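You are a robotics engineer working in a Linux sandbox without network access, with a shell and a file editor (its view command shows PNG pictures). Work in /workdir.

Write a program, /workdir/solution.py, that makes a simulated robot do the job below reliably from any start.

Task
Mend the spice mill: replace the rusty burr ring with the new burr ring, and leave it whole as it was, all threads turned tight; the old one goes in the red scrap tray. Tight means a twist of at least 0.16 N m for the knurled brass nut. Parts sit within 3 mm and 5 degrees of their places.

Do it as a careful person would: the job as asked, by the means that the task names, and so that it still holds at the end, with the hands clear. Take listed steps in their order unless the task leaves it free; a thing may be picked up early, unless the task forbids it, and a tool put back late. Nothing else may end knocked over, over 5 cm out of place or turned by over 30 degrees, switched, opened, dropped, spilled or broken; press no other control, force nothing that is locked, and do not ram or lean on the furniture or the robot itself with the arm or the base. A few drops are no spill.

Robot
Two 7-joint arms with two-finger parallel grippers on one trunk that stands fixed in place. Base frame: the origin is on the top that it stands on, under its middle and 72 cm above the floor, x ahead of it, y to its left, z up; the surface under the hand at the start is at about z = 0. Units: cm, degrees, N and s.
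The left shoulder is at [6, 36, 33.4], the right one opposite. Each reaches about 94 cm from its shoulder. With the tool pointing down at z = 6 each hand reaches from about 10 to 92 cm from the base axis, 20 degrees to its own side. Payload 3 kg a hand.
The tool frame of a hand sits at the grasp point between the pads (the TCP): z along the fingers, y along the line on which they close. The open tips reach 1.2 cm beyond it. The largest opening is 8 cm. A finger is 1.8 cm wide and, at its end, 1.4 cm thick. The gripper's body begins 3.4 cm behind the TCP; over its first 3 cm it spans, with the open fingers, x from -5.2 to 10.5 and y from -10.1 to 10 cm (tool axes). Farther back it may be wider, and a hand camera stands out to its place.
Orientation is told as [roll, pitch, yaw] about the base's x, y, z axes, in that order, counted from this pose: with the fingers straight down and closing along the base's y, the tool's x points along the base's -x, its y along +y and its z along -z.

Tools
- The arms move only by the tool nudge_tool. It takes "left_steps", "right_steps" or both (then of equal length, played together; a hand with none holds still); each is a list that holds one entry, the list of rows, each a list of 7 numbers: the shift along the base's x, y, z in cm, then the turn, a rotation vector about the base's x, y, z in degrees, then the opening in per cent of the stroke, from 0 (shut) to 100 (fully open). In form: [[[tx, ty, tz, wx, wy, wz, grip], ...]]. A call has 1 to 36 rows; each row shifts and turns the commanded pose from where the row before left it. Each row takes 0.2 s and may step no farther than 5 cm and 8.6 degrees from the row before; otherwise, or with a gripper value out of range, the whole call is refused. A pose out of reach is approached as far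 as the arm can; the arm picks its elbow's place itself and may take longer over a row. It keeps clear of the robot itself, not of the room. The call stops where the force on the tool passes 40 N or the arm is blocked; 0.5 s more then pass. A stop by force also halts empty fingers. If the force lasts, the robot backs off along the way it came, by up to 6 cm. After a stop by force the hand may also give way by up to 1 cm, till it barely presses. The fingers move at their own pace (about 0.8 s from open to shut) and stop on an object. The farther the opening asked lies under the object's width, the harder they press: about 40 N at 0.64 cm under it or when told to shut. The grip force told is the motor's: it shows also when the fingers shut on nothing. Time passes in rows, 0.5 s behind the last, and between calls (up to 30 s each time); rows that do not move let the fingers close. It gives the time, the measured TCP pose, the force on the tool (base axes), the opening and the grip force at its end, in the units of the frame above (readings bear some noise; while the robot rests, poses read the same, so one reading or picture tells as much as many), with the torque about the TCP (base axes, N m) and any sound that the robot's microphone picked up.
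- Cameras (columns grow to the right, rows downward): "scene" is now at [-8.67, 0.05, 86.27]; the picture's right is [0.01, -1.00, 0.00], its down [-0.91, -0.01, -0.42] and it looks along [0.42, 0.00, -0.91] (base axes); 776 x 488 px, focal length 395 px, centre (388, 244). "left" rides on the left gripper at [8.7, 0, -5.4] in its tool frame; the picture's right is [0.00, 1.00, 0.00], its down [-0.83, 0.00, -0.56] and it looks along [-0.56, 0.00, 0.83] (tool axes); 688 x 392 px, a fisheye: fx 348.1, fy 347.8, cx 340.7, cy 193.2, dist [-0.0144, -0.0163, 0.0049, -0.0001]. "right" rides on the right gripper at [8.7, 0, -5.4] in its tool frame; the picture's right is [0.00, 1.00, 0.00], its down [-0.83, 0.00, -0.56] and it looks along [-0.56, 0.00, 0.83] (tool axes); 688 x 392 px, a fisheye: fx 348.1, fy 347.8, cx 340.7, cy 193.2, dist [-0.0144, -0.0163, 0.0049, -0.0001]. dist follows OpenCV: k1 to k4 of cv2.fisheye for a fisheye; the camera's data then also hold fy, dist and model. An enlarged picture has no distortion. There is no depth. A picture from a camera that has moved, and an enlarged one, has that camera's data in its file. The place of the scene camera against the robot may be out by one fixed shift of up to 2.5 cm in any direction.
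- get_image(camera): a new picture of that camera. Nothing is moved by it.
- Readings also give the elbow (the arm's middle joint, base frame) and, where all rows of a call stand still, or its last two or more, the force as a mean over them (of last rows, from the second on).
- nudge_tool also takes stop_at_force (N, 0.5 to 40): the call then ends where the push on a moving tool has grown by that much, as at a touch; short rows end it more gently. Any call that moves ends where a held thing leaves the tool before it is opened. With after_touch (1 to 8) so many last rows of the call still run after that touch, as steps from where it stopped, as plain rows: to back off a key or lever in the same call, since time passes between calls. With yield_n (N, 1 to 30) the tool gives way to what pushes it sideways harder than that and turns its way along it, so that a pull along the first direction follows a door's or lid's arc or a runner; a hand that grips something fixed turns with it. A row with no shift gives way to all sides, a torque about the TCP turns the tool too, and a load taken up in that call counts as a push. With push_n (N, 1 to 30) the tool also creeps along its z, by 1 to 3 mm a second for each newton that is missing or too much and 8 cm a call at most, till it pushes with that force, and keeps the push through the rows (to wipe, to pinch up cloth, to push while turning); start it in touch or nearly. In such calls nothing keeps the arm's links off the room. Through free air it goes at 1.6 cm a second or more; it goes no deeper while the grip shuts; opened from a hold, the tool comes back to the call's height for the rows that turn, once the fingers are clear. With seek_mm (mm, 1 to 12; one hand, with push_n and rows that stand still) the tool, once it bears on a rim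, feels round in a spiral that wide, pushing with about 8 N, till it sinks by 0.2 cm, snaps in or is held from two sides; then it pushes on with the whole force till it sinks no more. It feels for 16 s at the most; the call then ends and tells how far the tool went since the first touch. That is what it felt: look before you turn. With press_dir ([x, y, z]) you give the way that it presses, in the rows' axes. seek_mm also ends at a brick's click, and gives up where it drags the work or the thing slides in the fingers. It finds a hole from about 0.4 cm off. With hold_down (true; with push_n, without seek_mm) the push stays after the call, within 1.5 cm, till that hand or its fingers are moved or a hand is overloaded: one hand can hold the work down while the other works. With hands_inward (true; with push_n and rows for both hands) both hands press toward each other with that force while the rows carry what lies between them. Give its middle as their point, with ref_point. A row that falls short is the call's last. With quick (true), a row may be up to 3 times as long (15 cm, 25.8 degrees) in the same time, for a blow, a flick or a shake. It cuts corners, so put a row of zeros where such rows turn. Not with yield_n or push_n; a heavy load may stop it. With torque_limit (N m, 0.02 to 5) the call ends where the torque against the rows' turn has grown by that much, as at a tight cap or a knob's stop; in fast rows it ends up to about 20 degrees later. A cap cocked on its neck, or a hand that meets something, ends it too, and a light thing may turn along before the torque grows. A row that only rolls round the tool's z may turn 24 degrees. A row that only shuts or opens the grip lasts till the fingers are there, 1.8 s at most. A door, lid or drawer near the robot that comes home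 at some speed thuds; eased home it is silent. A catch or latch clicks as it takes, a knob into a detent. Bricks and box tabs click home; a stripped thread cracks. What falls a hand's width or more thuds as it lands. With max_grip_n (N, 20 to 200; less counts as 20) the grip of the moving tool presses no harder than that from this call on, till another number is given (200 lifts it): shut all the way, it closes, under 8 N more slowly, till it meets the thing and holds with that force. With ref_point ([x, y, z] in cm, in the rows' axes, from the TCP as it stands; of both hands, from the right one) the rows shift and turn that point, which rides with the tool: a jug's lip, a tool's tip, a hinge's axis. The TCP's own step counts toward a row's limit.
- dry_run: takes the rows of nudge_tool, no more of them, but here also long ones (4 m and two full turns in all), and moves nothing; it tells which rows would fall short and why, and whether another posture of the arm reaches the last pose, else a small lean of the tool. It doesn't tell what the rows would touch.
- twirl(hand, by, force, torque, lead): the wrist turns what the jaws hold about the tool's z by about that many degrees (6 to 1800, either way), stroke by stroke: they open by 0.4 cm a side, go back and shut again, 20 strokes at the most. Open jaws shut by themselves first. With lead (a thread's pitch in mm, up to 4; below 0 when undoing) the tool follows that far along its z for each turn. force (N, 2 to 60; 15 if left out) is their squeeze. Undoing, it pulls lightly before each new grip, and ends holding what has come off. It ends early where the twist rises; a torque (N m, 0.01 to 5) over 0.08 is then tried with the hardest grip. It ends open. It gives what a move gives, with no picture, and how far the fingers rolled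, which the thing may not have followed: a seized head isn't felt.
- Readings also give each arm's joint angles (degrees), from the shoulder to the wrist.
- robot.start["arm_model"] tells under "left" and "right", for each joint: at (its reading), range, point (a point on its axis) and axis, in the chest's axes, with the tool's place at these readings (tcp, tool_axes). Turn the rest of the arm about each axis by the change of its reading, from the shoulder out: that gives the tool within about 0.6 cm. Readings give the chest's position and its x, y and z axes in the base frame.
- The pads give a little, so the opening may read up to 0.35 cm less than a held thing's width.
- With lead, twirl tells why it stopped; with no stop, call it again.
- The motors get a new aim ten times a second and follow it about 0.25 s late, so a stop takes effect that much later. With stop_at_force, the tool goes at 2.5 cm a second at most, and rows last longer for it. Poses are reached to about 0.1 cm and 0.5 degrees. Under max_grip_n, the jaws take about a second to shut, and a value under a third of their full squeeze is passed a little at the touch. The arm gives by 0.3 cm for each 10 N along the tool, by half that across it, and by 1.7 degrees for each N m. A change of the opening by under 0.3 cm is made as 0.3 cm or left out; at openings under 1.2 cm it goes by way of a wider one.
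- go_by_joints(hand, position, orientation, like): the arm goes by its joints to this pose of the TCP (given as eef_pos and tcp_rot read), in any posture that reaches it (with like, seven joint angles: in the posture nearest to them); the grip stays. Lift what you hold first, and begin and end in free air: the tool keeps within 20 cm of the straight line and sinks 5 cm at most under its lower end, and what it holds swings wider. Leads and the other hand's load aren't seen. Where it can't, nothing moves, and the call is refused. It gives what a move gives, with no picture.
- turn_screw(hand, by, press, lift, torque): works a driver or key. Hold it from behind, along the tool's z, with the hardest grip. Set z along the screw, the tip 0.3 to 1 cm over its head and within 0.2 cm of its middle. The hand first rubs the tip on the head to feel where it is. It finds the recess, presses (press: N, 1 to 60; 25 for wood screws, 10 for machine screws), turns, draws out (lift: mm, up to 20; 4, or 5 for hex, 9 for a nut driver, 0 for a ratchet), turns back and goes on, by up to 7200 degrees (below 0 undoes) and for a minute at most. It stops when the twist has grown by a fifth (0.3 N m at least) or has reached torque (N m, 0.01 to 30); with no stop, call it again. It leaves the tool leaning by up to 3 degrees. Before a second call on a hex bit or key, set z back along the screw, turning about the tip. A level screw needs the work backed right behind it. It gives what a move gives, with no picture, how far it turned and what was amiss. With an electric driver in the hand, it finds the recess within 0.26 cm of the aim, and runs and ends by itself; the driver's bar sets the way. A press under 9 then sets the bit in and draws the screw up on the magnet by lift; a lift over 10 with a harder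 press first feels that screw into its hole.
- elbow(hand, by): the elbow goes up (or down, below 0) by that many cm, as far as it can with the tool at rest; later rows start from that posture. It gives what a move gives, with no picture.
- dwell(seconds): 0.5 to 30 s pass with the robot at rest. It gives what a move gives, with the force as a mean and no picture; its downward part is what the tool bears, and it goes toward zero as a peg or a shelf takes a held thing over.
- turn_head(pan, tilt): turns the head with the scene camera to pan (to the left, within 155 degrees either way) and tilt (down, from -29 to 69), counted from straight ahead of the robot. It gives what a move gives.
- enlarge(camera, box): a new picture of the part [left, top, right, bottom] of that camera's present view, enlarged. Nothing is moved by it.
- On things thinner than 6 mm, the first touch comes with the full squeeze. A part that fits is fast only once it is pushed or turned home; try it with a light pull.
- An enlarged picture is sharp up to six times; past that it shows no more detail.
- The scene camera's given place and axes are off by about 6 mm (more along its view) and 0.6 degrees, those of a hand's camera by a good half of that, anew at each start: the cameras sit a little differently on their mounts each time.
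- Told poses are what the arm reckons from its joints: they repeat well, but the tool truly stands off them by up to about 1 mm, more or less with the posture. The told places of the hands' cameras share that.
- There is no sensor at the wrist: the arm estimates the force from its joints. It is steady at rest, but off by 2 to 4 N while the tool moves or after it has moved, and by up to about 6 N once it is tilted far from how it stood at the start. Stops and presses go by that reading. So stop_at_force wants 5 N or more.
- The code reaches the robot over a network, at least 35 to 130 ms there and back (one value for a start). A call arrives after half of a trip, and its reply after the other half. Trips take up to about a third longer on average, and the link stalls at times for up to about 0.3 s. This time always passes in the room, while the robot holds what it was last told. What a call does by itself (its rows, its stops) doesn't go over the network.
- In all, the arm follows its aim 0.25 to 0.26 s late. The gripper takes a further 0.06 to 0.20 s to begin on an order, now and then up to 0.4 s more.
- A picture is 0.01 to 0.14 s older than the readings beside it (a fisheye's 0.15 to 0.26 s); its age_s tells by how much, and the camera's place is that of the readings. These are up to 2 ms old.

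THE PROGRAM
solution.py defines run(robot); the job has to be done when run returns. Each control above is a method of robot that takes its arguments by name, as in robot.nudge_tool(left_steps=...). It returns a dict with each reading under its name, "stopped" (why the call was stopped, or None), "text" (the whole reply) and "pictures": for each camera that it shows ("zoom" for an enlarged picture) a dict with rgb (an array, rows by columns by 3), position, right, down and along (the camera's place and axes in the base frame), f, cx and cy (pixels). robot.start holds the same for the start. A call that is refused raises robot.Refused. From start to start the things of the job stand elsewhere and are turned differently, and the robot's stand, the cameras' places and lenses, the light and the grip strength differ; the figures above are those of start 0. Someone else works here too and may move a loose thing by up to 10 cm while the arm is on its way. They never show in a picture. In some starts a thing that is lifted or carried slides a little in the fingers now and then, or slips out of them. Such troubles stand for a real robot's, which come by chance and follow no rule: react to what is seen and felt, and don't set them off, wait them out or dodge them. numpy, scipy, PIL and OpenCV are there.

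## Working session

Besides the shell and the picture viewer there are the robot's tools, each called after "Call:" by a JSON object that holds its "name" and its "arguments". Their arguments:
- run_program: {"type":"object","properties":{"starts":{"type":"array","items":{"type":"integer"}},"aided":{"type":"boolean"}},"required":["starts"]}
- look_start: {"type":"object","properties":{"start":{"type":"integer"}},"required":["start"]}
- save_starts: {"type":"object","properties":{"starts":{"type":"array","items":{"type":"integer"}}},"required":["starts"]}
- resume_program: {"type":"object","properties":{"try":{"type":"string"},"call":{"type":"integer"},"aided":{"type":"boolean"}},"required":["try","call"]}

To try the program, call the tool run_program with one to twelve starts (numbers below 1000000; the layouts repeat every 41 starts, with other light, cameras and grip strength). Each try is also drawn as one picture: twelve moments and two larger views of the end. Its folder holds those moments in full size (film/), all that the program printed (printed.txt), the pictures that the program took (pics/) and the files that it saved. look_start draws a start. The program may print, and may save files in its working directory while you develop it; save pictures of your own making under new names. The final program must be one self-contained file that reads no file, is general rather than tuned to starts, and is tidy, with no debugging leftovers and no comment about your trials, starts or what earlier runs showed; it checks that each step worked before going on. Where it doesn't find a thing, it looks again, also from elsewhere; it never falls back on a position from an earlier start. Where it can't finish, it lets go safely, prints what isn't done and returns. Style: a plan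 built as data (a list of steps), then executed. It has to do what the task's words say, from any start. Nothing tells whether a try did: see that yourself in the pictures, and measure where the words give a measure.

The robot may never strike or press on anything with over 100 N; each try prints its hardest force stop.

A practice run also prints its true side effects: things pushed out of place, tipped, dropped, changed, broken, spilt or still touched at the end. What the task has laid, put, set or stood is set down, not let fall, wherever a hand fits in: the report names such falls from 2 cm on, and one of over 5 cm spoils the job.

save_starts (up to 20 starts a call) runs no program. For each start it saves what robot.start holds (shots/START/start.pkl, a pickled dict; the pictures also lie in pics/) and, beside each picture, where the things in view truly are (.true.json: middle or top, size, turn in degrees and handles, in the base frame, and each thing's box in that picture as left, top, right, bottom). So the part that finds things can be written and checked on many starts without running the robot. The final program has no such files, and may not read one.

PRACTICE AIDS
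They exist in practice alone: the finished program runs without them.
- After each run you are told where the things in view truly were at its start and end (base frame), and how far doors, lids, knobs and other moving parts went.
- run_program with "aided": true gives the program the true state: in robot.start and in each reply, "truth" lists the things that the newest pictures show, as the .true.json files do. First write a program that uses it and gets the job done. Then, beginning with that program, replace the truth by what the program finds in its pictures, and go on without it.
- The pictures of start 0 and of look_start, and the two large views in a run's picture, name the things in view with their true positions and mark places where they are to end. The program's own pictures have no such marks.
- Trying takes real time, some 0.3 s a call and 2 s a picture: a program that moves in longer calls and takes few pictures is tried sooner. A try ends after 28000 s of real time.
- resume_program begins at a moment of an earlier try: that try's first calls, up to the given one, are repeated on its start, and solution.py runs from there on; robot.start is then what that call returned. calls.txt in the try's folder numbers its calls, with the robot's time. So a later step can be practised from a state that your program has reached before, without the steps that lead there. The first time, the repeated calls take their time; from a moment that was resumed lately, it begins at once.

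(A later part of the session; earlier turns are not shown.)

```bash
cd /workdir; cat src/p0.py src/p1.py src/p2.py
```

```text
"""Mend the spice mill: take it apart, swap the burr ring and put it together again.

Lengths are in cm, angles in degrees, forces in N, all in the robot's base frame.
"""
from dataclasses import dataclass, field, replace

import cv2
import numpy as np
from scipy.ndimage import gaussian_filter
from scipy.sparse.csgraph import dijkstra
from scipy.spatial.transform import Rotation

UP = np.array([0.0, 0.0, 1.0])
TOOL_DOWN = np.diag([-1.0, 1.0, -1.0])


class Setback(Exception):
    """A step has not worked; it may be tried again."""


class OutOfReach(Setback):
    """The hand has no clear way there."""


# ------------------------------------------------------------------ geometry

def turn(vector):
    """The rotation matrix of a rotation vector in degrees."""
    return Rotation.from_rotvec(vector, degrees=True).as_matrix()


def spin(angle):
    """A turn about the vertical."""
    return turn(UP * angle)


def tool_axes(yaw, tilt=0.0):
    """The axes of a hand that is turned by yaw and leans by tilt, camera uppermost."""
    return spin(yaw) @ turn([0.0, tilt, 0.0]) @ TOOL_DOWN


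def wrap(angle, period=360.0):
    return (angle + period / 2) % period - period / 2


def heading(way):
    return np.degrees(np.arctan2(way[1], way[0]))


def circle(radius, z=0.0, count=36):
    angle = np.arange(count) * 2 * np.pi / count
    return np.column_stack([radius * np.cos(angle), radius * np.sin(angle), np.full(count, z)])


def lattice(*axes):
    """All combinations of the given coordinates, one to a row."""
    return np.stack(np.meshgrid(*axes, indexing="ij"), -1).reshape(-1, len(axes))


@dataclass
class Pose:
    place: np.ndarray
    axes: np.ndarray = field(default_factory=lambda: np.eye(3))

    @staticmethod
    def upright(x, y, z=0.0, yaw=0.0):
        return Pose(np.array([x, y, z], float), spin(yaw))

    def __matmul__(self, other):
        return Pose(self.apply(other.place), self.axes @ other.axes)

    def inverse(self):
        return Pose(-self.place @ self.axes, self.axes.T)

    def apply(self, points):
        return points @ self.axes.T + self.place

    def local(self, points):
        return (points - self.place) @ self.axes

    def shifted(self, by):
        return Pose(self.place + by, self.axes)

    def raised(self, by):
        return self.shifted(UP * by)

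    @property
    def yaw(self):
        """Where the y axis points, counted from the base's y."""
        return np.degrees(np.arctan2(-self.axes[0, 1], self.axes[1, 1]))

    @property
    def lean(self):
        return np.degrees(np.arccos(np.clip(self.axes[2, 2], -1, 1)))


ORIGIN = Pose(np.zeros(3))


def apart(a, b):
    """The level distance between two poses."""
    return np.hypot(*(a.place - b.place)[:2])


def twist(a, b):
    """The angle by which one pose is turned against the other."""
    return np.degrees(Rotation.from_matrix(a.axes @ b.axes.T).magnitude())


def best_of(results):
    """The (score, pose) pair with the highest score."""
    return max(results, key=lambda result: result[0], default=(0.0, None))


# -------------------------------------------------------------------- shapes

@dataclass
class Shape:
    """A turned part with its origin on its axis, at its foot."""
    rims: list = field(default_factory=list)     # round edges: (radius, z)
    sides: list = field(default_factory=list)    # cylinders seen in outline: (radius, z0, z1)
    lines: list = field(default_factory=list)    # straight edges, which tell its yaw: (a, b)
    tubes: list = field(default_factory=list)    # its bulk: (inner radius, outer radius, z0, z1)
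    boxes: list = field(default_factory=list)    # more bulk: (low corner, high corner)
    limbs: list = field(default_factory=list)    # other shapes that are fixed to it: (shape, pose)

    def topped(self, other, z):
        """This shape with another one standing on it at that height."""
        return replace(self, limbs=[*self.limbs, (other, Pose(UP * z))])

    def round(self):
        """Only what looks the same however the shape is turned."""
        return replace(self, lines=[], boxes=[],
                       limbs=[(limb.round(), at) for limb, at in self.limbs if not apart(at, ORIGIN)])

    def unround(self):
        """Only the edges that tell how the shape is turned."""
        return replace(self, rims=[], sides=[],
                       limbs=[(limb if apart(at, ORIGIN) else limb.unround(), at) for limb, at in self.limbs])

    def edges(self, eye):
        """Points on the edges and their directions, for an eye at that place."""
        points, ways, segments = [np.zeros((0, 3))], [np.zeros((0, 3))], list(self.lines)
        for limb, at in self.limbs:
            limb_points, limb_ways = limb.edges(at.local(eye))
            points.append(at.apply(limb_points))
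            ways.append(limb_ways @ at.axes.T)
        for radius, z in self.rims:
            rim = circle(radius, z, int(30 + 14 * radius))
            points.append(rim)
            ways.append(np.cross(UP, rim) / radius)
        distance, bearing = np.hypot(*eye[:2]), np.arctan2(eye[1], eye[0])
        for radius, z0, z1 in self.sides:
            for side in (-1, 1) if distance > 1.5 * radius else ():
                angle = bearing + side * np.arccos(radius / distance)
                x, y = radius * np.cos(angle), radius * np.sin(angle)
                segments.append(((x, y, z0), (x, y, z1)))
        for a, b in np.array(segments, float):
            length = np.linalg.norm(b - a)
            share = np.linspace(0.12, 0.88, int(5 + 3 * length))[:, None]
            points.append(a + share * (b - a))
            ways.append(np.tile((b - a) / length, (len(share), 1)))
        return np.vstack(points), np.vstack(ways)

    def hides(self, points, eye, skin=0.04):
        """Which of the points this shape hides from the eye."""
        ray = eye - points
        ray[np.abs(ray) < 1e-9] = 1e-9
        hidden = np.zeros(len(points), bool)
        nearest = -(points[:, :2] * ray[:, :2]).sum(1) / (ray[:, :2] ** 2).sum(1)

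        def radius(t):
            return np.hypot(*(points[:, :2] + t[:, None] * ray[:, :2]).T)

        for inner, outer, z0, z1 in self.tubes:
            t = np.clip((np.array([[z0 + skin], [z1 - skin]]) - points[:, 2]) / ray[:, 2], 0, 1)
            t0, t1 = t.min(0), t.max(0)
            hidden |= ((t1 > t0) & (radius(np.clip(nearest, t0, t1)) < outer - skin)
                       & (np.maximum(radius(t0), radius(t1)) > inner + skin))
        for low, high in np.array(self.boxes, float):
            t = (np.array([[low + skin], [high - skin]]) - points) / ray
            hidden |= np.maximum(t.min(0).max(1), 0) < np.minimum(t.max(0).min(1), 1)
        for limb, at in self.limbs:
            hidden |= limb.hides(at.local(points), at.local(eye))
        return hidden

    def distance(self, points):
        """How far each point lies from the shape's bulk, holes filled."""
        gaps = [np.hypot(np.maximum(np.hypot(points[..., 0], points[..., 1]) - outer, 0),
                         points[..., 2] - np.clip(points[..., 2], z0, z1)) for _, outer, z0, z1 in self.tubes]
        gaps += [np.linalg.norm(points - np.clip(points, low, high), axis=-1) for low, high in self.boxes]
        return np.min(gaps + [limb.distance(at.local(points)) for limb, at in self.limbs], 0)

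    def cloud(self):
        """Points spread over the shape's bulk."""
        return np.vstack([circle(outer, z, 12) for _, outer, *levels in self.tubes for z in levels]
                         + [lattice(*[np.linspace(a, b, 2 + int((b - a) / 2.3)) for a, b in zip(*box)])
                            for box in self.boxes]
                         + [at.apply(limb.cloud()) for limb, at in self.limbs])

    def ball(self):
        """The middle and the radius of a ball that holds the shape."""
        points = self.cloud()
        middle = (points.min(0) + points.max(0)) / 2
        return middle, np.linalg.norm(points - middle, axis=1).max()


def both_sides(lines):
    """These lines and their mirror images across the part's x axis."""
    return lines + [tuple((x, -y, z) for x, y, z in line) for line in lines]


def both_ends(lines):
    """These lines and their mirror images across the part's y axis."""
    return lines + [tuple((-x, y, z) for x, y, z in line) for line in lines]


def rectangle(x, y, z):
    return both_ends([((x, -y, z), (x, y, z))]) + both_sides([((-x, y, z), (x, y, z))])


MILL = Shape(
    rims=[(6.0, 1.1), (3.9, 8.9), (3.8, 9.0), (2.47, 10.0), (2.17, 10.0)],
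    sides=[(0.55, 11.5, 14.7)],
    lines=(both_sides(both_ends([((0.37, 2.14, 10.0), (0.37, 2.44, 10.0)), ((0.37, 2.44, 9.0), (0.37, 2.44, 10.0))]))
           + both_sides([((3.7, 0.91, 5.48), (5.3, 0.91, 4.28))]) + rectangle(0.45, 0.45, 15.98)),
    tubes=[(0, 6.0, 0, 1.1), (0, 3.4, 0, 8.3), (0, 3.9, 8.3, 9.0), (2.17, 2.47, 9.0, 10.0),
           (0, 0.55, 9.0, 14.8), (0, 0.45, 14.8, 16.1), (0, 0.3, 16.1, 17.3)])
RING = Shape(
    rims=[(2.1, 2.25), (1.66, 2.25), (2.1, 0.0), (1.2, 0.0)],
    sides=[(2.1, 0.1, 2.2)],
    lines=both_sides(both_ends([((0.3, 2.1, 0.9), (0.3, 2.45, 0.9)), ((0.3, 2.45, 0.1), (0.3, 2.45, 0.9))])
                     + [((-0.3, 2.45, 0.9), (0.3, 2.45, 0.9))]),
    tubes=[(1.65, 2.1, 0, 2.25), (1.42, 2.1, 0, 1.1)],
    boxes=[((-0.3, 2.0, 0.1), (0.3, 2.45, 0.9)), ((-0.3, -2.45, 0.1), (0.3, -2.0, 0.9))])
HOPPER = Shape(
    rims=[(2.56, 5.28), (2.85, 5.3), (2.95, 5.08)],
    sides=[(2.88, 0.5, 4.7)],
    tubes=[(2.565, 2.87, 0, 5.3), (1.7, 2.6, 2.4, 2.6)])
KNOB = Shape(
    rims=[(0.7, 3.83)],
    sides=[(1.12, 1.5, 3.2)],
    tubes=[(0, 0.7, 0.4, 3.83), (0, 1.12, 1.5, 3.2)])
CRANK = Shape(
    rims=[(1.3, 1.35), (1.3, 0.0)],
    sides=[(1.3, 0.1, 1.3)],
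    lines=rectangle(0.48, 0.48, 1.4) + both_sides([((1.5, 0.62, 0.42), (6.5, 0.62, 0.42))]),
    tubes=[(0.55, 1.3, 0, 1.4)],
    boxes=[((1.0, -0.62, 0.1), (8.3, 0.62, 0.42))],
    limbs=[(KNOB, Pose.upright(7.55, 0))])
NUT = Shape(
    rims=[(1.335, 1.48), (1.39, 0.41)],
    sides=[(1.37, 0.45, 1.45)],
    tubes=[(0, 0.9, 0, 1.7), (0, 1.35, 0.4, 1.5)])


def fingers(gap):
    """The two fingers in the tool's frame."""
    y = gap / 2
    return Shape(
        lines=both_sides([((1, y + 0.805, -0.65), (1, y + 0.805, 0.81)), ((1, y + 1.28, -0.65), (1, y + 1.28, 0.81)),
                          ((1, y, 0.81), (1, y + 0.8, 0.81)), ((-1, y, -0.58), (-1, y + 0.68, -0.58)),
                          ((1, y + 0.68, -0.65), (-1, y + 0.68, -0.58)), ((1, y + 1.4, -0.68), (1, y + 2.15, -1.9))]),
        boxes=[((-1, y - 0.03, -0.58), (1, y + 1.28, 0.85)), ((-1, -y - 1.28, -0.58), (1, 0.03 - y, 0.85))])


# -------------------------------------------------------------------- vision

class View:
    """A picture with its camera, which sits at `mount` on the tool that carries it.

    `blinds` are the (shape, pose) pairs that ride on the tool and stand in the picture.
    """

    EDGE = 0.035    # the slope of log brightness, per pixel, that counts as a clear edge

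    def __init__(self, shot, tool=ORIGIN, mount=None, blinds=()):
        told = Pose(np.array(shot["position"], float),
                    np.column_stack([shot[key] for key in ("right", "down", "along")]))
        self.shot, self.tool, self.mount, self.blinds = shot, tool, mount or tool.inverse() @ told, blinds
        self.rgb = np.ascontiguousarray(shot["rgb"], np.uint8)
        self.size = np.array(self.rgb.shape[1::-1])
        self.tone = cv2.GaussianBlur(np.log(self.rgb.astype(np.float32) + 30), (0, 0), 1.0)
        self.maps = {}

    @property
    def eye(self):
        return self.tool.apply(self.mount.place)

    def project(self, points, mount=None):
        x, y, z = np.moveaxis((self.tool @ (mount or self.mount)).local(points), -1, 0)
        scale = 1 / np.maximum(z, 1e-3)
        if self.shot.get("model") == "fisheye":
            radius = np.hypot(x, y) + 1e-9
            angle = np.minimum(np.arctan2(radius, z), 1.4)
            scale = angle * np.polyval([*self.shot["dist"][::-1], 1], angle ** 2) / radius
        return np.stack([self.shot["cx"] + self.shot["f"] * scale * x,
                         self.shot["cy"] + self.shot.get("fy", self.shot["f"]) * scale * y], -1)

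    def shows(self, pixels, border=3):
        return ((pixels >= border) & (pixels < self.size - 1 - border)).all(-1)

    def pixels_per_cm(self, point):
        return self.shot["f"] / np.linalg.norm(point - self.eye)

    def pick(self, picture, pixels):
        """The values of a picture of this view's size at the nearest pixels."""
        column, row = np.moveaxis(np.clip(np.rint(pixels), 0, self.size - 1).astype(int), -1, 0)
        return picture[row, column]

    def hidden(self, points, things):
        """Which of the points lie behind one of the (shape, pose) pairs."""
        hidden = np.zeros(len(points), bool)
        for shape, pose in things:
            hidden |= shape.hides(pose.local(points), pose.local(self.eye))
        return hidden

    def outline(self, shape, pose, others=()):
        """The shape's edge points in sight: in its own frame, as pixels, and their normals."""
        points, ways = shape.edges(pose.local(self.eye))
        world = pose.apply(points)
        pixels = self.project(world)
        along = self.project(world + 0.01 * ways @ pose.axes.T) - pixels
        length = np.linalg.norm(along, axis=1)
        seen = self.shows(pixels) & (length > 0.002 * self.pixels_per_cm(pose.place))
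        seen &= ~self.hidden(world, [(shape, pose), *others, *(blind for blind in self.blinds if blind[0] is not shape)])
        return points[seen], pixels[seen], along[seen, ::-1] * [1, -1] / length[seen, None]

    def edges_near(self, pixels, normals, reach):
        """For each pixel: how far along its normal the likeliest edge lies, and how clear it is."""
        steps = np.arange(-int(reach) - 3, int(reach) + 4)
        profile = 0
        for aside in (-2, 0, 2):
            at = (pixels + aside * normals[:, ::-1] * [1, -1])[:, None] + steps[:, None] * normals[:, None]
            profile = profile + cv2.remap(self.tone, at.astype(np.float32), None, cv2.INTER_LINEAR,
                                          borderMode=cv2.BORDER_REPLICATE) / 3
        slope = np.sqrt(((profile[:, 2:] - profile[:, :-2]) ** 2).mean(2)) / 2
        before, here, after = slope[:, :-2], slope[:, 1:-1], slope[:, 2:]
        clear = np.tanh(here / self.EDGE) ** 2 * (here >= before) * (here > after)
        best = np.arange(len(pixels)), np.argmax(clear * np.exp(-2 * (steps[2:-2] / reach) ** 2), 1)
        bend = np.minimum(before[best] - 2 * here[best] + after[best], -1e-6)
        offset = steps[2:-2][best[1]] + np.clip((before[best] - after[best]) / (2 * bend), -0.5, 0.5)
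        return offset, clear[best]

    def edge_maps(self, slack):
        """For eight directions: how clear an edge lies within `slack` pixels of each pixel."""
        size = 2 * max(1, int(slack)) + 1
        if size not in self.maps:
            gx, gy = (cv2.Sobel(self.tone, cv2.CV_32F, *order, scale=1 / 8) for order in ((1, 0), (0, 1)))
            xx, xy, yy = (cv2.GaussianBlur(t.mean(2), (0, 0), 1.0) for t in (gx * gx, gx * gy, gy * gy))
            maps = []
            for angle in np.arange(8) * np.pi / 8:
                c, s = np.cos(angle), np.sin(angle)
                across = np.maximum(c * c * xx + 2 * c * s * xy + s * s * yy, 0)
                sharp = np.sqrt(across) - 2 * np.sqrt(np.maximum(xx + yy - across, 0))
                clear = np.tanh(np.maximum(sharp, 0) / self.EDGE).astype(np.float32)
                maps.append(cv2.dilate(clear, np.ones((size, size), np.uint8)))
            self.maps[size] = np.stack(maps, -1)
        return self.maps[size]


def direction_bins(normals):
    return np.rint(np.arctan2(normals[:, 1], normals[:, 0]) * 8 / np.pi).astype(int) % 8


def match(view, shape, pose, others=()):
    """The share of the shape's edges that the picture bears out; little, if little of it is in sight."""
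    _, pixels, normals = view.outline(shape, pose, others)
    if len(pixels) < 8:
        return 0.0
    least = len(shape.edges(pose.local(view.eye))[0]) / 4
    slack = max(1.2, 0.04 * view.pixels_per_cm(pose.place))
    offset, clear = view.edges_near(pixels, normals, 2 * slack)
    return float(np.sum(clear * np.exp(-0.5 * (offset / slack) ** 2)) / max(len(pixels), least))


def search(view, shape, pose, radius, rise=0.0, taken=()):
    """The likeliest (score, pose) pairs of a shape that is shifted level by up to `radius`, upright by `rise`.

    It is not looked for in or behind the (shape, pose) pairs in `taken`.
    """
    step = max(0.08, radius / 60)
    maps = view.edge_maps(0.6 * step * view.pixels_per_cm(pose.place))
    points, _, normals = view.outline(shape, pose)
    if len(points) < 20:
        return []
    keep = np.linspace(0, len(points) - 1, min(len(points), 120)).astype(int)
    span = np.arange(-radius, radius + step / 2, step)
    shifts = lattice(span, span, np.arange(-rise, rise + step / 2, step))
    score = np.zeros(len(shifts))
    for point, direction in zip(pose.apply(points[keep]), direction_bins(normals[keep])):
        pixels = view.project(point + shifts)
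        score += view.pick(maps[..., direction], pixels) * view.shows(pixels) / len(keep)
    score = gaussian_filter(score.reshape(len(span), len(span), -1), 0.7).ravel()
    score[view.hidden(pose.apply(shape.ball()[0]) + shifts, taken)] = 0
    found = []
    for _ in range(3 + int(radius / 3)):
        shift = shifts[np.argmax(score)]
        found.append((score.max(), pose.shifted(shift)))
        score[np.linalg.norm(shifts - shift, axis=1) < 4 * step] = 0
    return [lead for lead in found if lead[0] > 0]


def search_yaw(view, shape, pose, span, others=()):
    """The pose, turned about its axis by up to `span`, that suits the straight edges best."""
    turns = np.arange(-span, span + 1, 2.0)
    poses = [Pose(pose.place, pose.axes @ spin(by)) for by in turns]
    maps = view.edge_maps(0.04 * view.pixels_per_cm(pose.place))
    scores = []
    for turned in poses:
        _, pixels, normals = view.outline(shape.unround(), turned, others)
        bins = direction_bins(normals)
        scores.append(view.pick(maps, pixels)[np.arange(len(bins)), bins].sum() / (len(bins) + 10))
    return poses[int(np.argmax(np.convolve(scores, [1, 2, 1], "same") * np.where(np.abs(turns) < 9, 1.1, 1)))]


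def fit(views, shape, pose, doubt, others=(), mount_doubt=(0,) * 6, reach=0.2):
    """Draws a shape onto the edges of the pictures and returns its pose and the camera's mount.

    `doubt` tells how far the given pose may be out in x, y, z and in its turns about them,
    `mount_doubt` the same for the camera; what has no doubt stays as it is.
    """
    doubts = np.array([*doubt, *mount_doubt], float)
    free = np.flatnonzero(doubts)
    first_mount = views[0].mount
    pivot = pose.apply(UP * (shape.rims[0][1] if shape.rims else 0))

    def unpack(values):
        change = np.zeros(12)
        change[free] = values * doubts[free]
        rotation = turn(change[3:6])
        place = pivot + change[:3] + rotation @ (pose.place - pivot)
        return Pose(place, rotation @ pose.axes), first_mount @ Pose(change[6:9], turn(change[9:]))

    def misses(values):
        moved, mount = unpack(values)
        return np.concatenate([((view.project(moved.apply(points), mount) - goals) * normals).sum(1)
                               for view, points, goals, normals in pairs])

    values = np.zeros(len(free))
    for window in np.geomspace(reach, 0.06, 7):
        moved, mount = unpack(values)
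        pairs, weights, widths = [], [], []
        for view in views:
            view.mount = mount
            points, pixels, normals = view.outline(shape, moved, others)
            if len(points) < 20:
                continue
            scale = view.pixels_per_cm(pivot)
            width = max(2.5, window * scale)
            offset, clear = view.edges_near(pixels, normals, width)
            pairs.append((view, points, pixels + offset[:, None] * normals, normals))
            weights.append(clear * 30 / len(points) / max(0.4, 0.015 * scale) ** 2)
            widths.append(np.full(len(points), 0.4 * width))
        if not pairs:
            break
        weights, widths = np.concatenate(weights), np.concatenate(widths)
        for _ in range(3):
            miss = misses(values)
            slopes = np.column_stack([(misses(values + 0.01 * unit) - miss) / 0.01 for unit in np.eye(len(free))])
            weighted = slopes.T * (weights / (1 + (miss / widths) ** 2) ** 2)
            values = values - np.linalg.solve(weighted @ slopes + np.eye(len(free)), weighted @ miss + values)
    return unpack(values)


def mount_from_fingers(view):
    """Where a hand's camera sits, as told by the fingers in its picture."""
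    shape = view.blinds[0][0]
    poses = [fit([view], shape, pose, (0.3, 0.3, 0.3, 0, 0, 0), reach=0.12)[0]
             for _, pose in search(view, shape, view.tool, 1.2, rise=1.2)]
    quality, seen = best_of((match(view, shape, pose), pose) for pose in poses)
    return seen.inverse() @ view.tool @ view.mount if quality > 0.4 else view.mount


def locate(view, shape, guess, radius, yaw_span=0, others=(), taken=(), rise=0.0):
    """How well the picture shows an upright shape near the guess, and its pose; `others` may hide it."""
    def turned(pose):
        pose = search_yaw(view, shape, pose, yaw_span, others)
        return fit([view], shape, pose, (0.2, 0.2, 0.1, 0, 0, 3), others, reach=0.12)[0]

    plain = shape.round()
    poses = [fit([view], plain, pose, (0.3, 0.3, 0.1 + rise / 4, 0, 0, 0), others, reach=0.25)[0]
             for _, pose in search(view, plain, guess, radius, rise, taken)]
    results = [(match(view, plain, pose, others), pose) for pose in poses]
    if yaw_span:
        poses = [turned(pose) for quality, pose in results if quality > 0.6 * best_of(results)[0]]
        results = [(match(view, shape, pose, others), pose) for pose in poses]
    return best_of(results)


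def locate_tipped(view, shape, rest, place, radius, others=(), taken=()):
    """The same for a shape that rests otherwise than upright, turned any way."""
    yaws = range(0, 360, 10) if shape.lines or rest.lean < 179 else [0]
    leads = [lead for yaw in yaws for lead in search(view, shape, Pose(place, spin(yaw)) @ rest, radius, 0, taken)]
    doubt = (0.3, 0.3, 0.1, 3, 3, 6) if shape.lines else (0.3, 0.3, 0.1, 0, 0, 6 * (len(yaws) > 1))
    poses = [fit([view], shape, pose, doubt, others, reach=0.3)[0]
             for _, pose in sorted(leads, key=lambda lead: -lead[0])[:6]]
    return best_of((match(view, shape, pose, others), pose) for pose in poses)


# ------------------------------------------------- the table, seen from above

CELL = 0.5
MAP_X, MAP_Y = np.arange(-50, 120, CELL), np.arange(-125, 115, CELL)
MAP = lattice(MAP_X, MAP_Y, [0.0]).reshape(len(MAP_X), len(MAP_Y), 3)
UNSEEN, OTHER, WOOD, GREEN, RED = range(5)
TRAY_HALF, TRAY_HEIGHT, TRAY_FLOOR = np.array([5.5, 6.5]), 2.5, 0.4
LEAFLET_HALF, LEAFLET_HEIGHT = np.array([21.0, 9.65]), 26.5


def colours(view):
    """Sorts the pixels by colour, judged against the table's wood in the same picture."""
    red, green, blue = np.moveaxis(view.tone, -1, 0)
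    warmth, redness = red - blue, red - green
    likely = (warmth > 0.3) & (warmth < 1.1) & (redness > 0.05) & (redness < 0.5 * warmth)
    if likely.mean() < 0.02:
        return np.full(red.shape, OTHER)
    warmth, redness = warmth - np.median(warmth[likely]), redness - np.median(redness[likely])
    return np.select([(warmth > -0.26) & (warmth < 0.35) & (np.abs(redness) < 0.17),
                      (redness < -0.33) & (green > blue - 0.03), (redness > 0.35) & (redness > warmth)],
                     [WOOD, GREEN, RED], OTHER)


class Overhead:
    """The colours of one picture, laid out on level maps."""

    def __init__(self, view):
        self.view, self.colours, self.levels = view, colours(view), {}

    def at(self, z):
        if z not in self.levels:
            view, points = self.view, MAP + UP * z
            pixels = view.project(points)
            seen = view.shows(pixels)
            seen[seen] = ~view.hidden(points[seen], view.blinds)
            self.levels[z] = np.where(seen, view.pick(self.colours, pixels), UNSEEN)
        return self.levels[z]


def share(layer, points):
    """For each cell of a map: its mean over the points, counted from that cell."""
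    cells = np.rint(points[:, :2] / CELL).astype(int)
    middle = np.abs(cells).max()
    kernel = np.zeros((2 * middle + 1,) * 2, np.float32)
    np.add.at(kernel, tuple((cells + middle).T), 1 / len(cells))
    return cv2.filter2D(layer.astype(np.float32), -1, kernel, borderType=cv2.BORDER_CONSTANT)


def annulus(inner, outer):
    return np.vstack([circle(radius) for radius in np.linspace(inner, outer, 4)])


def frame(half):
    """Points along a rectangle."""
    run = np.linspace(-1, 1, 15)
    return np.vstack([lattice(run, [-1, 1], [0]), lattice([-1, 1], run, [0])]) * [*half, 0]


def peak(score):
    """The best score of a map and its place."""
    cell = np.unravel_index(np.argmax(score), score.shape)
    return float(score[cell]), MAP[cell]


def bare_table(overheads):
    """The cells in which some picture shows the table's wood."""
    wood = np.any([overhead.at(0) == WOOD for overhead in overheads], 0).astype(np.uint8)
    wood = cv2.morphologyEx(cv2.medianBlur(wood, 3), cv2.MORPH_OPEN, np.ones((5, 5)))
    _, labels, stats, _ = cv2.connectedComponentsWithStats(wood)
    return (wood > 0) & (stats[labels, cv2.CC_STAT_AREA] * CELL ** 2 > 300)


def table_sides(bare):
    """The table's four sides as (outward direction, distance from the origin), nearest first."""
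    corners = cv2.boxPoints(cv2.minAreaRect(MAP[bare][:, :2].astype(np.float32)))
    outward = (corners + np.roll(corners, 1, 0)) / 2 - corners.mean(0)
    outward /= np.linalg.norm(outward, axis=1)[:, None]
    return sorted(((np.array([*way, 0.0]), float(way @ corner)) for way, corner in zip(outward, corners)),
                  key=lambda side: side[1])


def spot_leaflet(overheads, bare, inside):
    """The leaflet stands like a tent: no picture shows wood through it, some show wood at its foot."""
    heights = (1.0, 9.0, 17.0, 25.0)
    solid = [~np.any([overhead.at(z) == WOOD for overhead in overheads], 0) for z in heights]
    length, depth = LEAFLET_HALF
    run = np.linspace(0.7 - length, length - 0.7, 30)
    foot = np.vstack([lattice(run, [-depth - 1.2], [0]), lattice([-length - 1.5, length + 1.5], np.linspace(-depth, 0, 8), [0])])
    results = []
    for yaw in np.arange(-180, 1, 3.0):
        score = share(bare, foot @ spin(yaw).T)
        for z, layer in zip(heights, solid):
            face = lattice(run, [0.5 - depth * (1 - z / LEAFLET_HEIGHT)], [0])
            score += share(layer & inside, face @ spin(yaw).T) * (0.7 if z == heights[0] else 0.1)
        value, place = peak(score)
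        results.append((value, Pose(place, spin(yaw))))
    value, pose = best_of(results)
    return pose if value > 1.5 else None


def spot_tray(overhead):
    """How well the picture shows the red tray, and its pose."""
    layer, results = overhead.at(TRAY_HEIGHT - 0.5), []
    red = (layer == RED).astype(float) - (layer == WOOD)
    for yaw in np.arange(-90, 90, 5.0):
        within = np.vstack([frame(TRAY_HALF - 0.6), frame(TRAY_HALF / 2)]) @ spin(yaw).T
        score = share(red, within) - 0.7 * share(red, frame(TRAY_HALF + 1.2) @ spin(yaw).T)
        value, place = peak(score * (share(layer == RED, within) > 0.15) / 1.7)
        results.append((value, Pose(place, spin(yaw))))
    return best_of(results)


def spot_mill(overhead, bare):
    """For each cell: how much it looks like the mill's green foot on the wood."""
    return share(overhead.at(1) == GREEN, annulus(4.2, 5.6)) * share(bare, annulus(7.5, 9))


def spot_ring(overhead, inside):
    """For each cell: how much it looks like a grey hoop with a darker middle, on the wood."""
    view, top = overhead.view, 2.2
    likely = inside & (share(overhead.at(top) == WOOD, annulus(3.0, 4.0)) > 0.5)
    middles, hoop, core = MAP[likely] + UP * top, 0, 0
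    for way in circle(1, count=12):
        inner, rim, outer = (view.pick(view.tone, view.project(middles + r * way)) for r in (0.8, 1.85, 3.0))
        core += np.tanh((rim[:, 2] - inner[:, 2]) / 0.15) / 12
        hoop += np.tanh((outer[:, 0] - outer[:, 2] - rim[:, 0] + rim[:, 2]) / 0.15) / 12
    score = np.zeros(likely.shape)
    score[likely] = np.maximum(core, 0) * np.maximum(hoop, 0)
    return score
```

```bash
cd /workdir; cat src/p3.py src/p4.py
```

```text
# ------------------------------------------------------- the arms in the room

LIFT = 10.0     # a hand comes straight down on its goal from this far above it
HAND = Shape(tubes=[(0, 4.5, -14, -9.5)],
             boxes=[((-0.9, -4.8, -3.4), (0.9, 4.8, 1.2)), ((-2, -10.2, -10), (2, 10.2, -3.4)),
                    ((-2, -8.5, -13), (2, 8.5, -11)), ((-5.2, -1.6, -8), (-3.2, 1.6, -4.5)),
                    ((4.5, -0.5, -8.7), (6.5, 0.5, -6.7)), ((7.6, -1.5, -7.8), (10.6, 1.5, -4.7))])
TABLE = Shape(boxes=[((-300, -300, -5), (300, 300, 0))]), ORIGIN
WALL = Shape(boxes=[((0, -300, 0), (50, 300, 200))])
ARM_BASE = Shape(tubes=[(0, 6.5, 0, 39)], boxes=[((-15.5, -9.5, 0), (3, 9.5, 2)), ((-15, -7, 0), (0, 7, 14))])
MAST = [(Shape(tubes=[(0, 4.7, 0, 5), (0, 4, 5, 9)],
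               boxes=[((-3, -2.5, 9), (7.2, 2.5, 11)), ((-10, -3.2, 9), (-3, 3.2, 12.5))]), ORIGIN),
        (Shape(tubes=[(0, 2.2, 0, 70), (0, 8, 70, 82)]), Pose(UP * 11, turn([0, -7, 0])))]
TRAY = Shape(boxes=[((*-TRAY_HALF, 0), (*TRAY_HALF, TRAY_HEIGHT))])
LEAFLET = Shape(boxes=[((-LEAFLET_HALF[0] - 1, -depth - 1, 0), (LEAFLET_HALF[0] + 1, depth + 1, top))
                       for depth, top in zip(np.linspace(1, 0.2, 5) * LEAFLET_HALF[1],
                                             np.linspace(0.2, 1, 5) * LEAFLET_HEIGHT)])


def clearance(room, points, radii=0.0):
    """For each set of points: its least distance from the (shape, pose) pairs of the room."""
    return (np.min([shape.distance(pose.local(points)) for shape, pose in room], 0) - radii).min(-1)


def least_height(axes):
    """How high above the table the TCP stays so that a hand with these axes does not touch it."""
    return 0.15 - (axes[..., 2, :] @ HAND.cloud().T).min(-1)


def crowding(gap, comfortable, least):
    """A cost that grows as a gap narrows and is endless below its least."""
    return np.where(gap < least, np.inf, 4 * np.clip(1 - gap / comfortable, 0, 1) ** 2)


class Arm:
    """The kinematics of one arm, for many postures at once, and its ways through a room."""

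    RADII = np.array([7.0, 7.0, 6.5, 6.5, 7.0, 7.0, 6.5, 6.5, 6.0, 6.0, 6.0, 6.0, 5.5, 5.0])
    INBOARD = 4     # so many of the balls ride next to the arm's own base

    def __init__(self, start, side):
        model, chest = start["arm_model"][side], np.array(start["chest position"])
        self.told, (self.low, self.high) = np.array(model["at"]), np.transpose(model["range"])
        self.pivots = model["point"] + chest
        self.axes = model["axis"] / np.linalg.norm(model["axis"], axis=1)[:, None]
        self.tcp = Pose(model["tcp"] + chest, np.transpose(model["tool_axes"]))
        self.base = ARM_BASE, Pose(self.pivots[0] * [1, 1, 0])
        self.chance = np.random.default_rng(0)

    def bearing(self, place):
        """The first joint's angle that faces a place."""
        x, y = np.moveaxis(place[..., :2] - self.pivots[0, :2], -1, 0)
        return np.degrees(np.arctan2(y, x)) * self.axes[0, 2]

    def forward(self, joints):
        """The TCP's places and axes, and each joint's pivots and axes."""
        rotation, shift = np.tile(np.eye(3), (len(joints), 1, 1)), np.zeros((len(joints), 3))
        pivots, axes = [], []
        for pivot, axis, angles in zip(self.pivots, self.axes, (joints - self.told).T):
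            pivots.append(rotation @ pivot + shift)
            axes.append(rotation @ axis)
            rotation = rotation @ turn(angles[:, None] * axis)
            shift = pivots[-1] - rotation @ pivot
        return rotation @ self.tcp.place + shift, rotation @ self.tcp.axes, np.stack(pivots, 1), np.stack(axes, 1)

    def tool(self, joints):
        return Pose(*(rows[0] for rows in self.forward(joints[None])[:2]))

    def solve(self, places, axes, joints, rounds=45, centring=0.3):
        """The postures next to the given ones that reach the poses, and the ease with which they do."""
        middle, half = (self.high + self.low) / 2, (self.high - self.low) / 2
        for left in range(rounds, 0, -1):
            tcp, tcp_axes, pivots, hinges = self.forward(joints)
            miss = np.hstack([(places - tcp) / 30, Rotation.from_matrix(axes @ tcp_axes.mT).as_rotvec()])[..., None]
            slopes = np.concatenate([np.cross(hinges, tcp[:, None] - pivots) / 30, hinges], 2).mT
            drift = -centring * (left > 8) * ((joints - middle) / half)[..., None] ** 5
            step = (drift + slopes.mT @ np.linalg.solve(slopes @ slopes.mT + 1e-3 * np.eye(6), miss - slopes @ drift))[..., 0]
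            step *= 0.4 / np.maximum(np.abs(step).max(1, keepdims=True), 0.4)
            joints = joints + np.degrees(step)
            joints[:, :6] = np.clip(joints[:, :6], self.low[:6] + 1, self.high[:6] - 1)
            joints[:, 6] = middle[6] + wrap(joints[:, 6] - middle[6])
        return joints, np.linalg.svd(slopes, compute_uv=False)[:, -1] * (np.abs(miss).max((1, 2)) < 2e-3)

    def balls(self, joints):
        """The middles of the balls that enclose the arm."""
        _, _, pivots, axes = self.forward(joints)
        shoulder, _, upper, elbow, wrist, _, flange = np.moveaxis(pivots, 1, 0)
        _, across_shoulder, _, across_elbow, forearm, across_wrist, roll = np.moveaxis(axes, 1, 0)
        along = forearm * ((elbow - wrist) * forearm).sum(1, keepdims=True)
        head = flange + roll * ((wrist - flange) * roll).sum(1, keepdims=True)
        return np.stack([shoulder + 6 * across_shoulder, shoulder - 6 * across_shoulder,
                         0.6 * shoulder + 0.4 * upper, 0.25 * shoulder + 0.75 * upper,
                         elbow + 4.5 * across_elbow, elbow - 4.5 * across_elbow, wrist + 0.85 * along,
                         wrist + 0.6 * along, wrist + 0.3 * along + 5 * across_wrist,
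                         wrist + 0.3 * along - 5 * across_wrist, wrist + 5 * across_wrist,
                         wrist - 5 * across_wrist, head, (head + flange) / 2], 1)

    def obstacle(self, joints):
        """This arm as something that the other one keeps clear of."""
        drums = [(Shape(tubes=[(0, r, -r, r)]), Pose(middle)) for middle, r in zip(self.balls(joints[None])[0], self.RADII)]
        return [self.base, *drums, (HAND, self.tool(joints))]

    def link_clearance(self, joints, room):
        balls = self.balls(joints)
        return np.minimum(clearance(room, balls, self.RADII),
                          clearance([self.base], balls[:, self.INBOARD:], self.RADII[self.INBOARD:]))

    def landings(self, goals, room, near, bulk):
        """For each goal of the TCP: the cost of coming down on it, and the best posture above it.

        The arm keeps clear of `room` and `near`; the hand, whose points are `bulk`, of `room` only.
        """
        rows = np.array([np.r_[goal.place, goal.axes.ravel()] for goal in goals])
        _, distinct, back = np.unique(rows.round(3), axis=0, return_index=True, return_inverse=True)
        places, axes = rows[distinct, :3], rows[distinct, 3:].reshape(-1, 3, 3)
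        points = places[:, None] + bulk @ axes.mT
        costs = crowding(np.min([clearance([*room, self.base], points + UP * z) for z in (0, LIFT / 2, LIFT)], 0), 4, 0.3)
        costs[places[:, 2] < least_height(axes) - 0.35] = np.inf
        postures, free = np.zeros((len(places), 7)), np.flatnonzero(np.isfinite(costs))
        if not len(free):
            return costs[back], postures[back]
        seeds = lattice([0], [40], np.linspace(-90, 90, 11), [125], [-90, 0, 90], [55], [-45])
        which = np.repeat(free, len(seeds))
        joints = np.tile(seeds, (len(free), 1))
        joints[:, 0] = self.bearing(places[which]) - joints[:, 2]
        low = self.solve(places[which], axes[which], joints)
        high = self.solve(places[which] + UP * LIFT, axes[which], low[0], 12, 0)
        total = 0
        for joints, ease in (low, high):
            margin = np.minimum(joints - self.low, self.high - joints).min(1)
            total = total + (crowding(self.link_clearance(joints, room + near), 8, 1.5) + crowding(margin, 35, 7)
                             + crowding(ease, 0.3, 0.08) + (joints[:, 2] / 70) ** 2 + (joints[:, 4] / 150) ** 2) / 2
        best = np.argmin(total.reshape(len(free), -1), 1) + len(seeds) * np.arange(len(free))
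        costs[free] += total[best]
        postures[free] = high[0][best]
        return costs[back], postures[back]

    def passable(self, start, end, room, bulk):
        """Whether the joints may go straight from one posture to the other."""
        joints = np.linspace(start, end, 4 + int(np.abs(end - start).max() / 4))
        places, axes, _, _ = self.forward(joints)
        gap = np.minimum(self.link_clearance(joints, room),
                         clearance([*room, self.base], places[:, None] + bulk @ axes.mT))
        gone = np.concatenate([[0], np.cumsum(np.linalg.norm(np.diff(places, axis=0), axis=1))])
        needed = np.minimum(4, np.minimum(gap[0] + 0.1 * gone, gap[-1] + 0.1 * (gone[-1] - gone)))
        return bool((gap >= 0.7 * needed - 0.1).all())

    def route(self, start, end, room, bulk):
        """The postures by way of which the arm gets from start to end without touching anything."""
        ends = np.array([start, end] * 3)
        places, axes, _, _ = self.forward(ends)
        lifted, _ = self.solve(places + np.repeat([6, 14, 24], 2)[:, None] * UP, axes, ends, 15, 0)
        bearings = [*self.bearing(places[:2]), (start[0] + end[0]) / 2]
        high = np.vstack([lattice(bearings, [lean], [0], [bend], [0], [90], [start[6], end[6]])
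                          for lean, bend in ((-35, 125), (-10, 95), (10, 70))])
        strays = lifted[4:].mean(0) + self.chance.normal(0, 30, (40, 7))
        nodes = np.vstack([start, end, np.clip(np.vstack([lifted, high, strays]), self.low + 8, self.high - 8)])
        lengths = np.linalg.norm((nodes[:, None] - nodes) * [1, 1, 1, 1, 0.5, 0.5, 0.3], axis=2) + 20
        ups = self.forward(nodes)[1][:, 2]
        lengths += 600 * (1 - (ups @ ups[:2].T).max(1))     # a hand that keeps its slant keeps its load
        cleared = set()
        while True:
            _, before = dijkstra(lengths, indices=0, return_predecessors=True)
            if before[1] < 0:
                raise OutOfReach("the arm has no clear way")
            path = [1]
            while path[0]:
                path.insert(0, before[path[0]])
            for a, b in zip(path, path[1:]):
                if (a, b) not in cleared and not self.passable(nodes[a], nodes[b], room, bulk):
                    lengths[a, b] = np.inf
                    break
                cleared.add((a, b))
            else:
                return nodes[path[1:]]

# ---------------------------------------------------------- cameras and hands

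STROKE = 8.0    # the jaws' widest opening
PLAY = 1.9      # by this much they open wider than a part
TOUCH = 7.0     # the push at which a feeling move ends
TILTS = -28, 45     # so far a hand may lean either way with its fingers down on the table


def righting_tilt(hold):
    """The hand's tilt at which a part that it holds so is upright."""
    return np.degrees(np.arctan2(hold.axes[0, 2], -hold.axes[2, 2]))


class Link:
    """The robot and its latest readings."""

    def __init__(self, robot):
        self.robot, self.readings = robot, dict(robot.start)

    def call(self, control, **arguments):
        arguments = {key: np.asarray(value).tolist() for key, value in arguments.items()}
        try:
            reply = getattr(self.robot, control)(**arguments)
        except self.robot.Refused as refusal:
            raise OutOfReach(f"{control} was refused: {refusal}") from refusal
        self.readings.update(reply)
        return reply


class Camera:
    """The scene camera, and what the hands' cameras share with it."""

    pose, mount = ORIGIN, None

    def __init__(self, link, name):
        self.link, self.name = link, name
        self.latest = View(link.readings["pictures"][name], self.pose)

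    def blinds(self):
        return []

    def picture(self):
        self.link.call("dwell", seconds=0.5)
        shot = self.link.call("get_image", camera=self.name)["pictures"][self.name]
        self.latest = View(shot, self.pose, self.mount, self.blinds())
        return self.latest

    def close_up(self, point, radius):
        """An enlarged picture of what lies within that radius of a point."""
        whole = View(self.latest.shot, self.pose, self.mount)
        half = np.clip(radius * whole.pixels_per_cm(point), 45, whole.size.min() / 2 - 1)
        middle = np.clip(whole.project(point), half, whole.size - half)
        self.link.call("dwell", seconds=0.5)
        reply = self.link.call("enlarge", camera=self.name, box=np.r_[middle - half, middle + half].astype(int))
        return View(reply["pictures"]["zoom"], self.pose, self.mount, self.blinds())


class Hand(Camera):
    """A gripper with its arm, its camera and the part that it holds."""

    def __init__(self, link, name):
        super().__init__(link, name)
        self.arm, self.mount, self.opening = Arm(link.readings, name), self.latest.mount, self.gap
        self.home = np.array([self.arm.bearing(self.pose.place), -20, 0, 75, 0, 147, 0])
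        self.load = self.hold = None    # the part held, and its pose in the tool's frame
        self.grip = None                # how it was taken, as long as it still sits so
        self.width = 0.0                # of the load between the jaws
        self.hover = None               # the height from which the hand has come down

    def reading(self, name):
        return np.array(self.link.readings[f"{self.name}_{name}"], float)

    @property
    def pose(self):
        return Pose(self.reading("eef_pos"),
                    Rotation.from_euler("xyz", self.reading("tcp_rot"), degrees=True).as_matrix() @ TOOL_DOWN)

    @property
    def joints(self):
        return self.reading("joint angles")

    @property
    def gap(self):
        return float(self.reading("finger_gap"))

    @property
    def at_home(self):
        return np.abs(self.joints - self.home).max() < 8

    @property
    def held(self):
        """The pose of the load."""
        return self.pose @ self.hold

    def blinds(self):
        return [(fingers(self.gap), self.pose)] + ([(self.load.shape, self.held)] if self.load else [])

    def bulk(self):
        """Points on the hand and its load, in the tool's frame."""
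        return np.vstack([HAND.cloud(), self.hold.apply(self.load.shape.cloud())]) if self.load else HAND.cloud()

    def stance(self):
        """The pose in which the load can be set down at the origin: upright, or as nearly so as the hand may lean."""
        tilt = righting_tilt(self.hold)
        if TILTS[0] - 5 < tilt < TILTS[1] + 13:
            return ORIGIN
        tool = Pose(np.zeros(3), tool_axes(0, np.clip(tilt, *TILTS)))
        return tool.raised(max(least_height(tool.axes), -tool.apply(self.bulk())[:, 2].min())) @ self.hold

    def check_load(self):
        if self.load and self.gap < self.width - 0.6:
            part, self.load = self.load, None
            part.go_astray(self.held)
            raise Setback(f"the {part.name} has slipped out of the fingers")

    def do(self, control, **arguments):
        """Runs a control and returns why it stopped, if it did."""
        self.check_load()
        stopped = self.link.call(control, **arguments)["stopped"]
        self.check_load()
        return stopped or ""

    def rows(self, step, count, **options):
        rows = [[*step, 100 * self.opening / STROKE]] * count
        return self.do("nudge_tool", **{f"{self.name}_steps": [rows]}, **options)

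    def jaws(self, opening):
        self.opening = min(opening, STROKE)
        self.rows(np.zeros(6), 1)

    def release(self):
        self.check_load()
        self.load = None
        self.jaws(self.width + PLAY)

    def move(self, goal, pace=2.0, **options):
        """Takes the TCP straight to the goal, by `pace` cm a row, and returns why it stopped, if it did."""
        here = self.pose
        step = np.r_[goal.place - here.place, Rotation.from_matrix(goal.axes @ here.axes.T).as_rotvec(degrees=True)]
        count = min(36, 1 + int(max(np.linalg.norm(step[:3]) / pace, np.linalg.norm(step[3:]) / 4)))
        return self.rows(step / count, count, **options)

    def feel(self, goal, pace=0.5):
        """Moves towards the goal and tells whether something was in the way."""
        return bool(self.move(goal, pace, stop_at_force=TOUCH))

    def rise(self):
        """Goes straight back up to the height from which the hand came down."""
        if self.hover is not None:
            missing = self.hover - self.pose.place[2]
            if missing > 0.5 and self.move(self.pose.raised(missing), 1.5):
                raise Setback("the hand is held back on its way up")

    def swing(self, posture, goal=None):
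        """Goes straight to a posture by the joints; `goal` is the TCP's exact pose there."""
        self.hover = None
        for joints, pose in self.legs(posture, goal, 70):
            angles = Rotation.from_matrix(pose.axes @ TOOL_DOWN).as_euler("xyz", degrees=True)
            try:
                stopped = self.do("go_by_joints", hand=self.name, position=pose.place, orientation=angles, like=joints)
            except OutOfReach:
                stopped = self.glide(joints, pose)
            if stopped:
                raise OutOfReach(f"the {self.name} arm was stopped: {stopped}")

    def glide(self, posture, goal):
        """Follows the way of a swing with the TCP, which the robot allows closer to its own body."""
        for _, pose in self.legs(posture, goal, 15):
            stopped = self.move(pose, 3.0)
            if stopped or np.linalg.norm(self.pose.place - pose.place) > 1 or twist(self.pose, pose) > 5:
                return stopped or "it falls short"
        return ""

    def legs(self, posture, goal, stride):
        """The postures and poses on the way to a posture, at most `stride` degrees apart."""
        count = 1 + int(np.abs((posture - self.joints) * [1, 1, 1, 1, 1, 1, 0.25]).max() / stride)
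        legs = [(joints, self.arm.tool(joints)) for joints in np.linspace(self.joints, posture, count + 1)[1:]]
        return [*legs[:-1], (posture, goal or legs[-1][1])]
```

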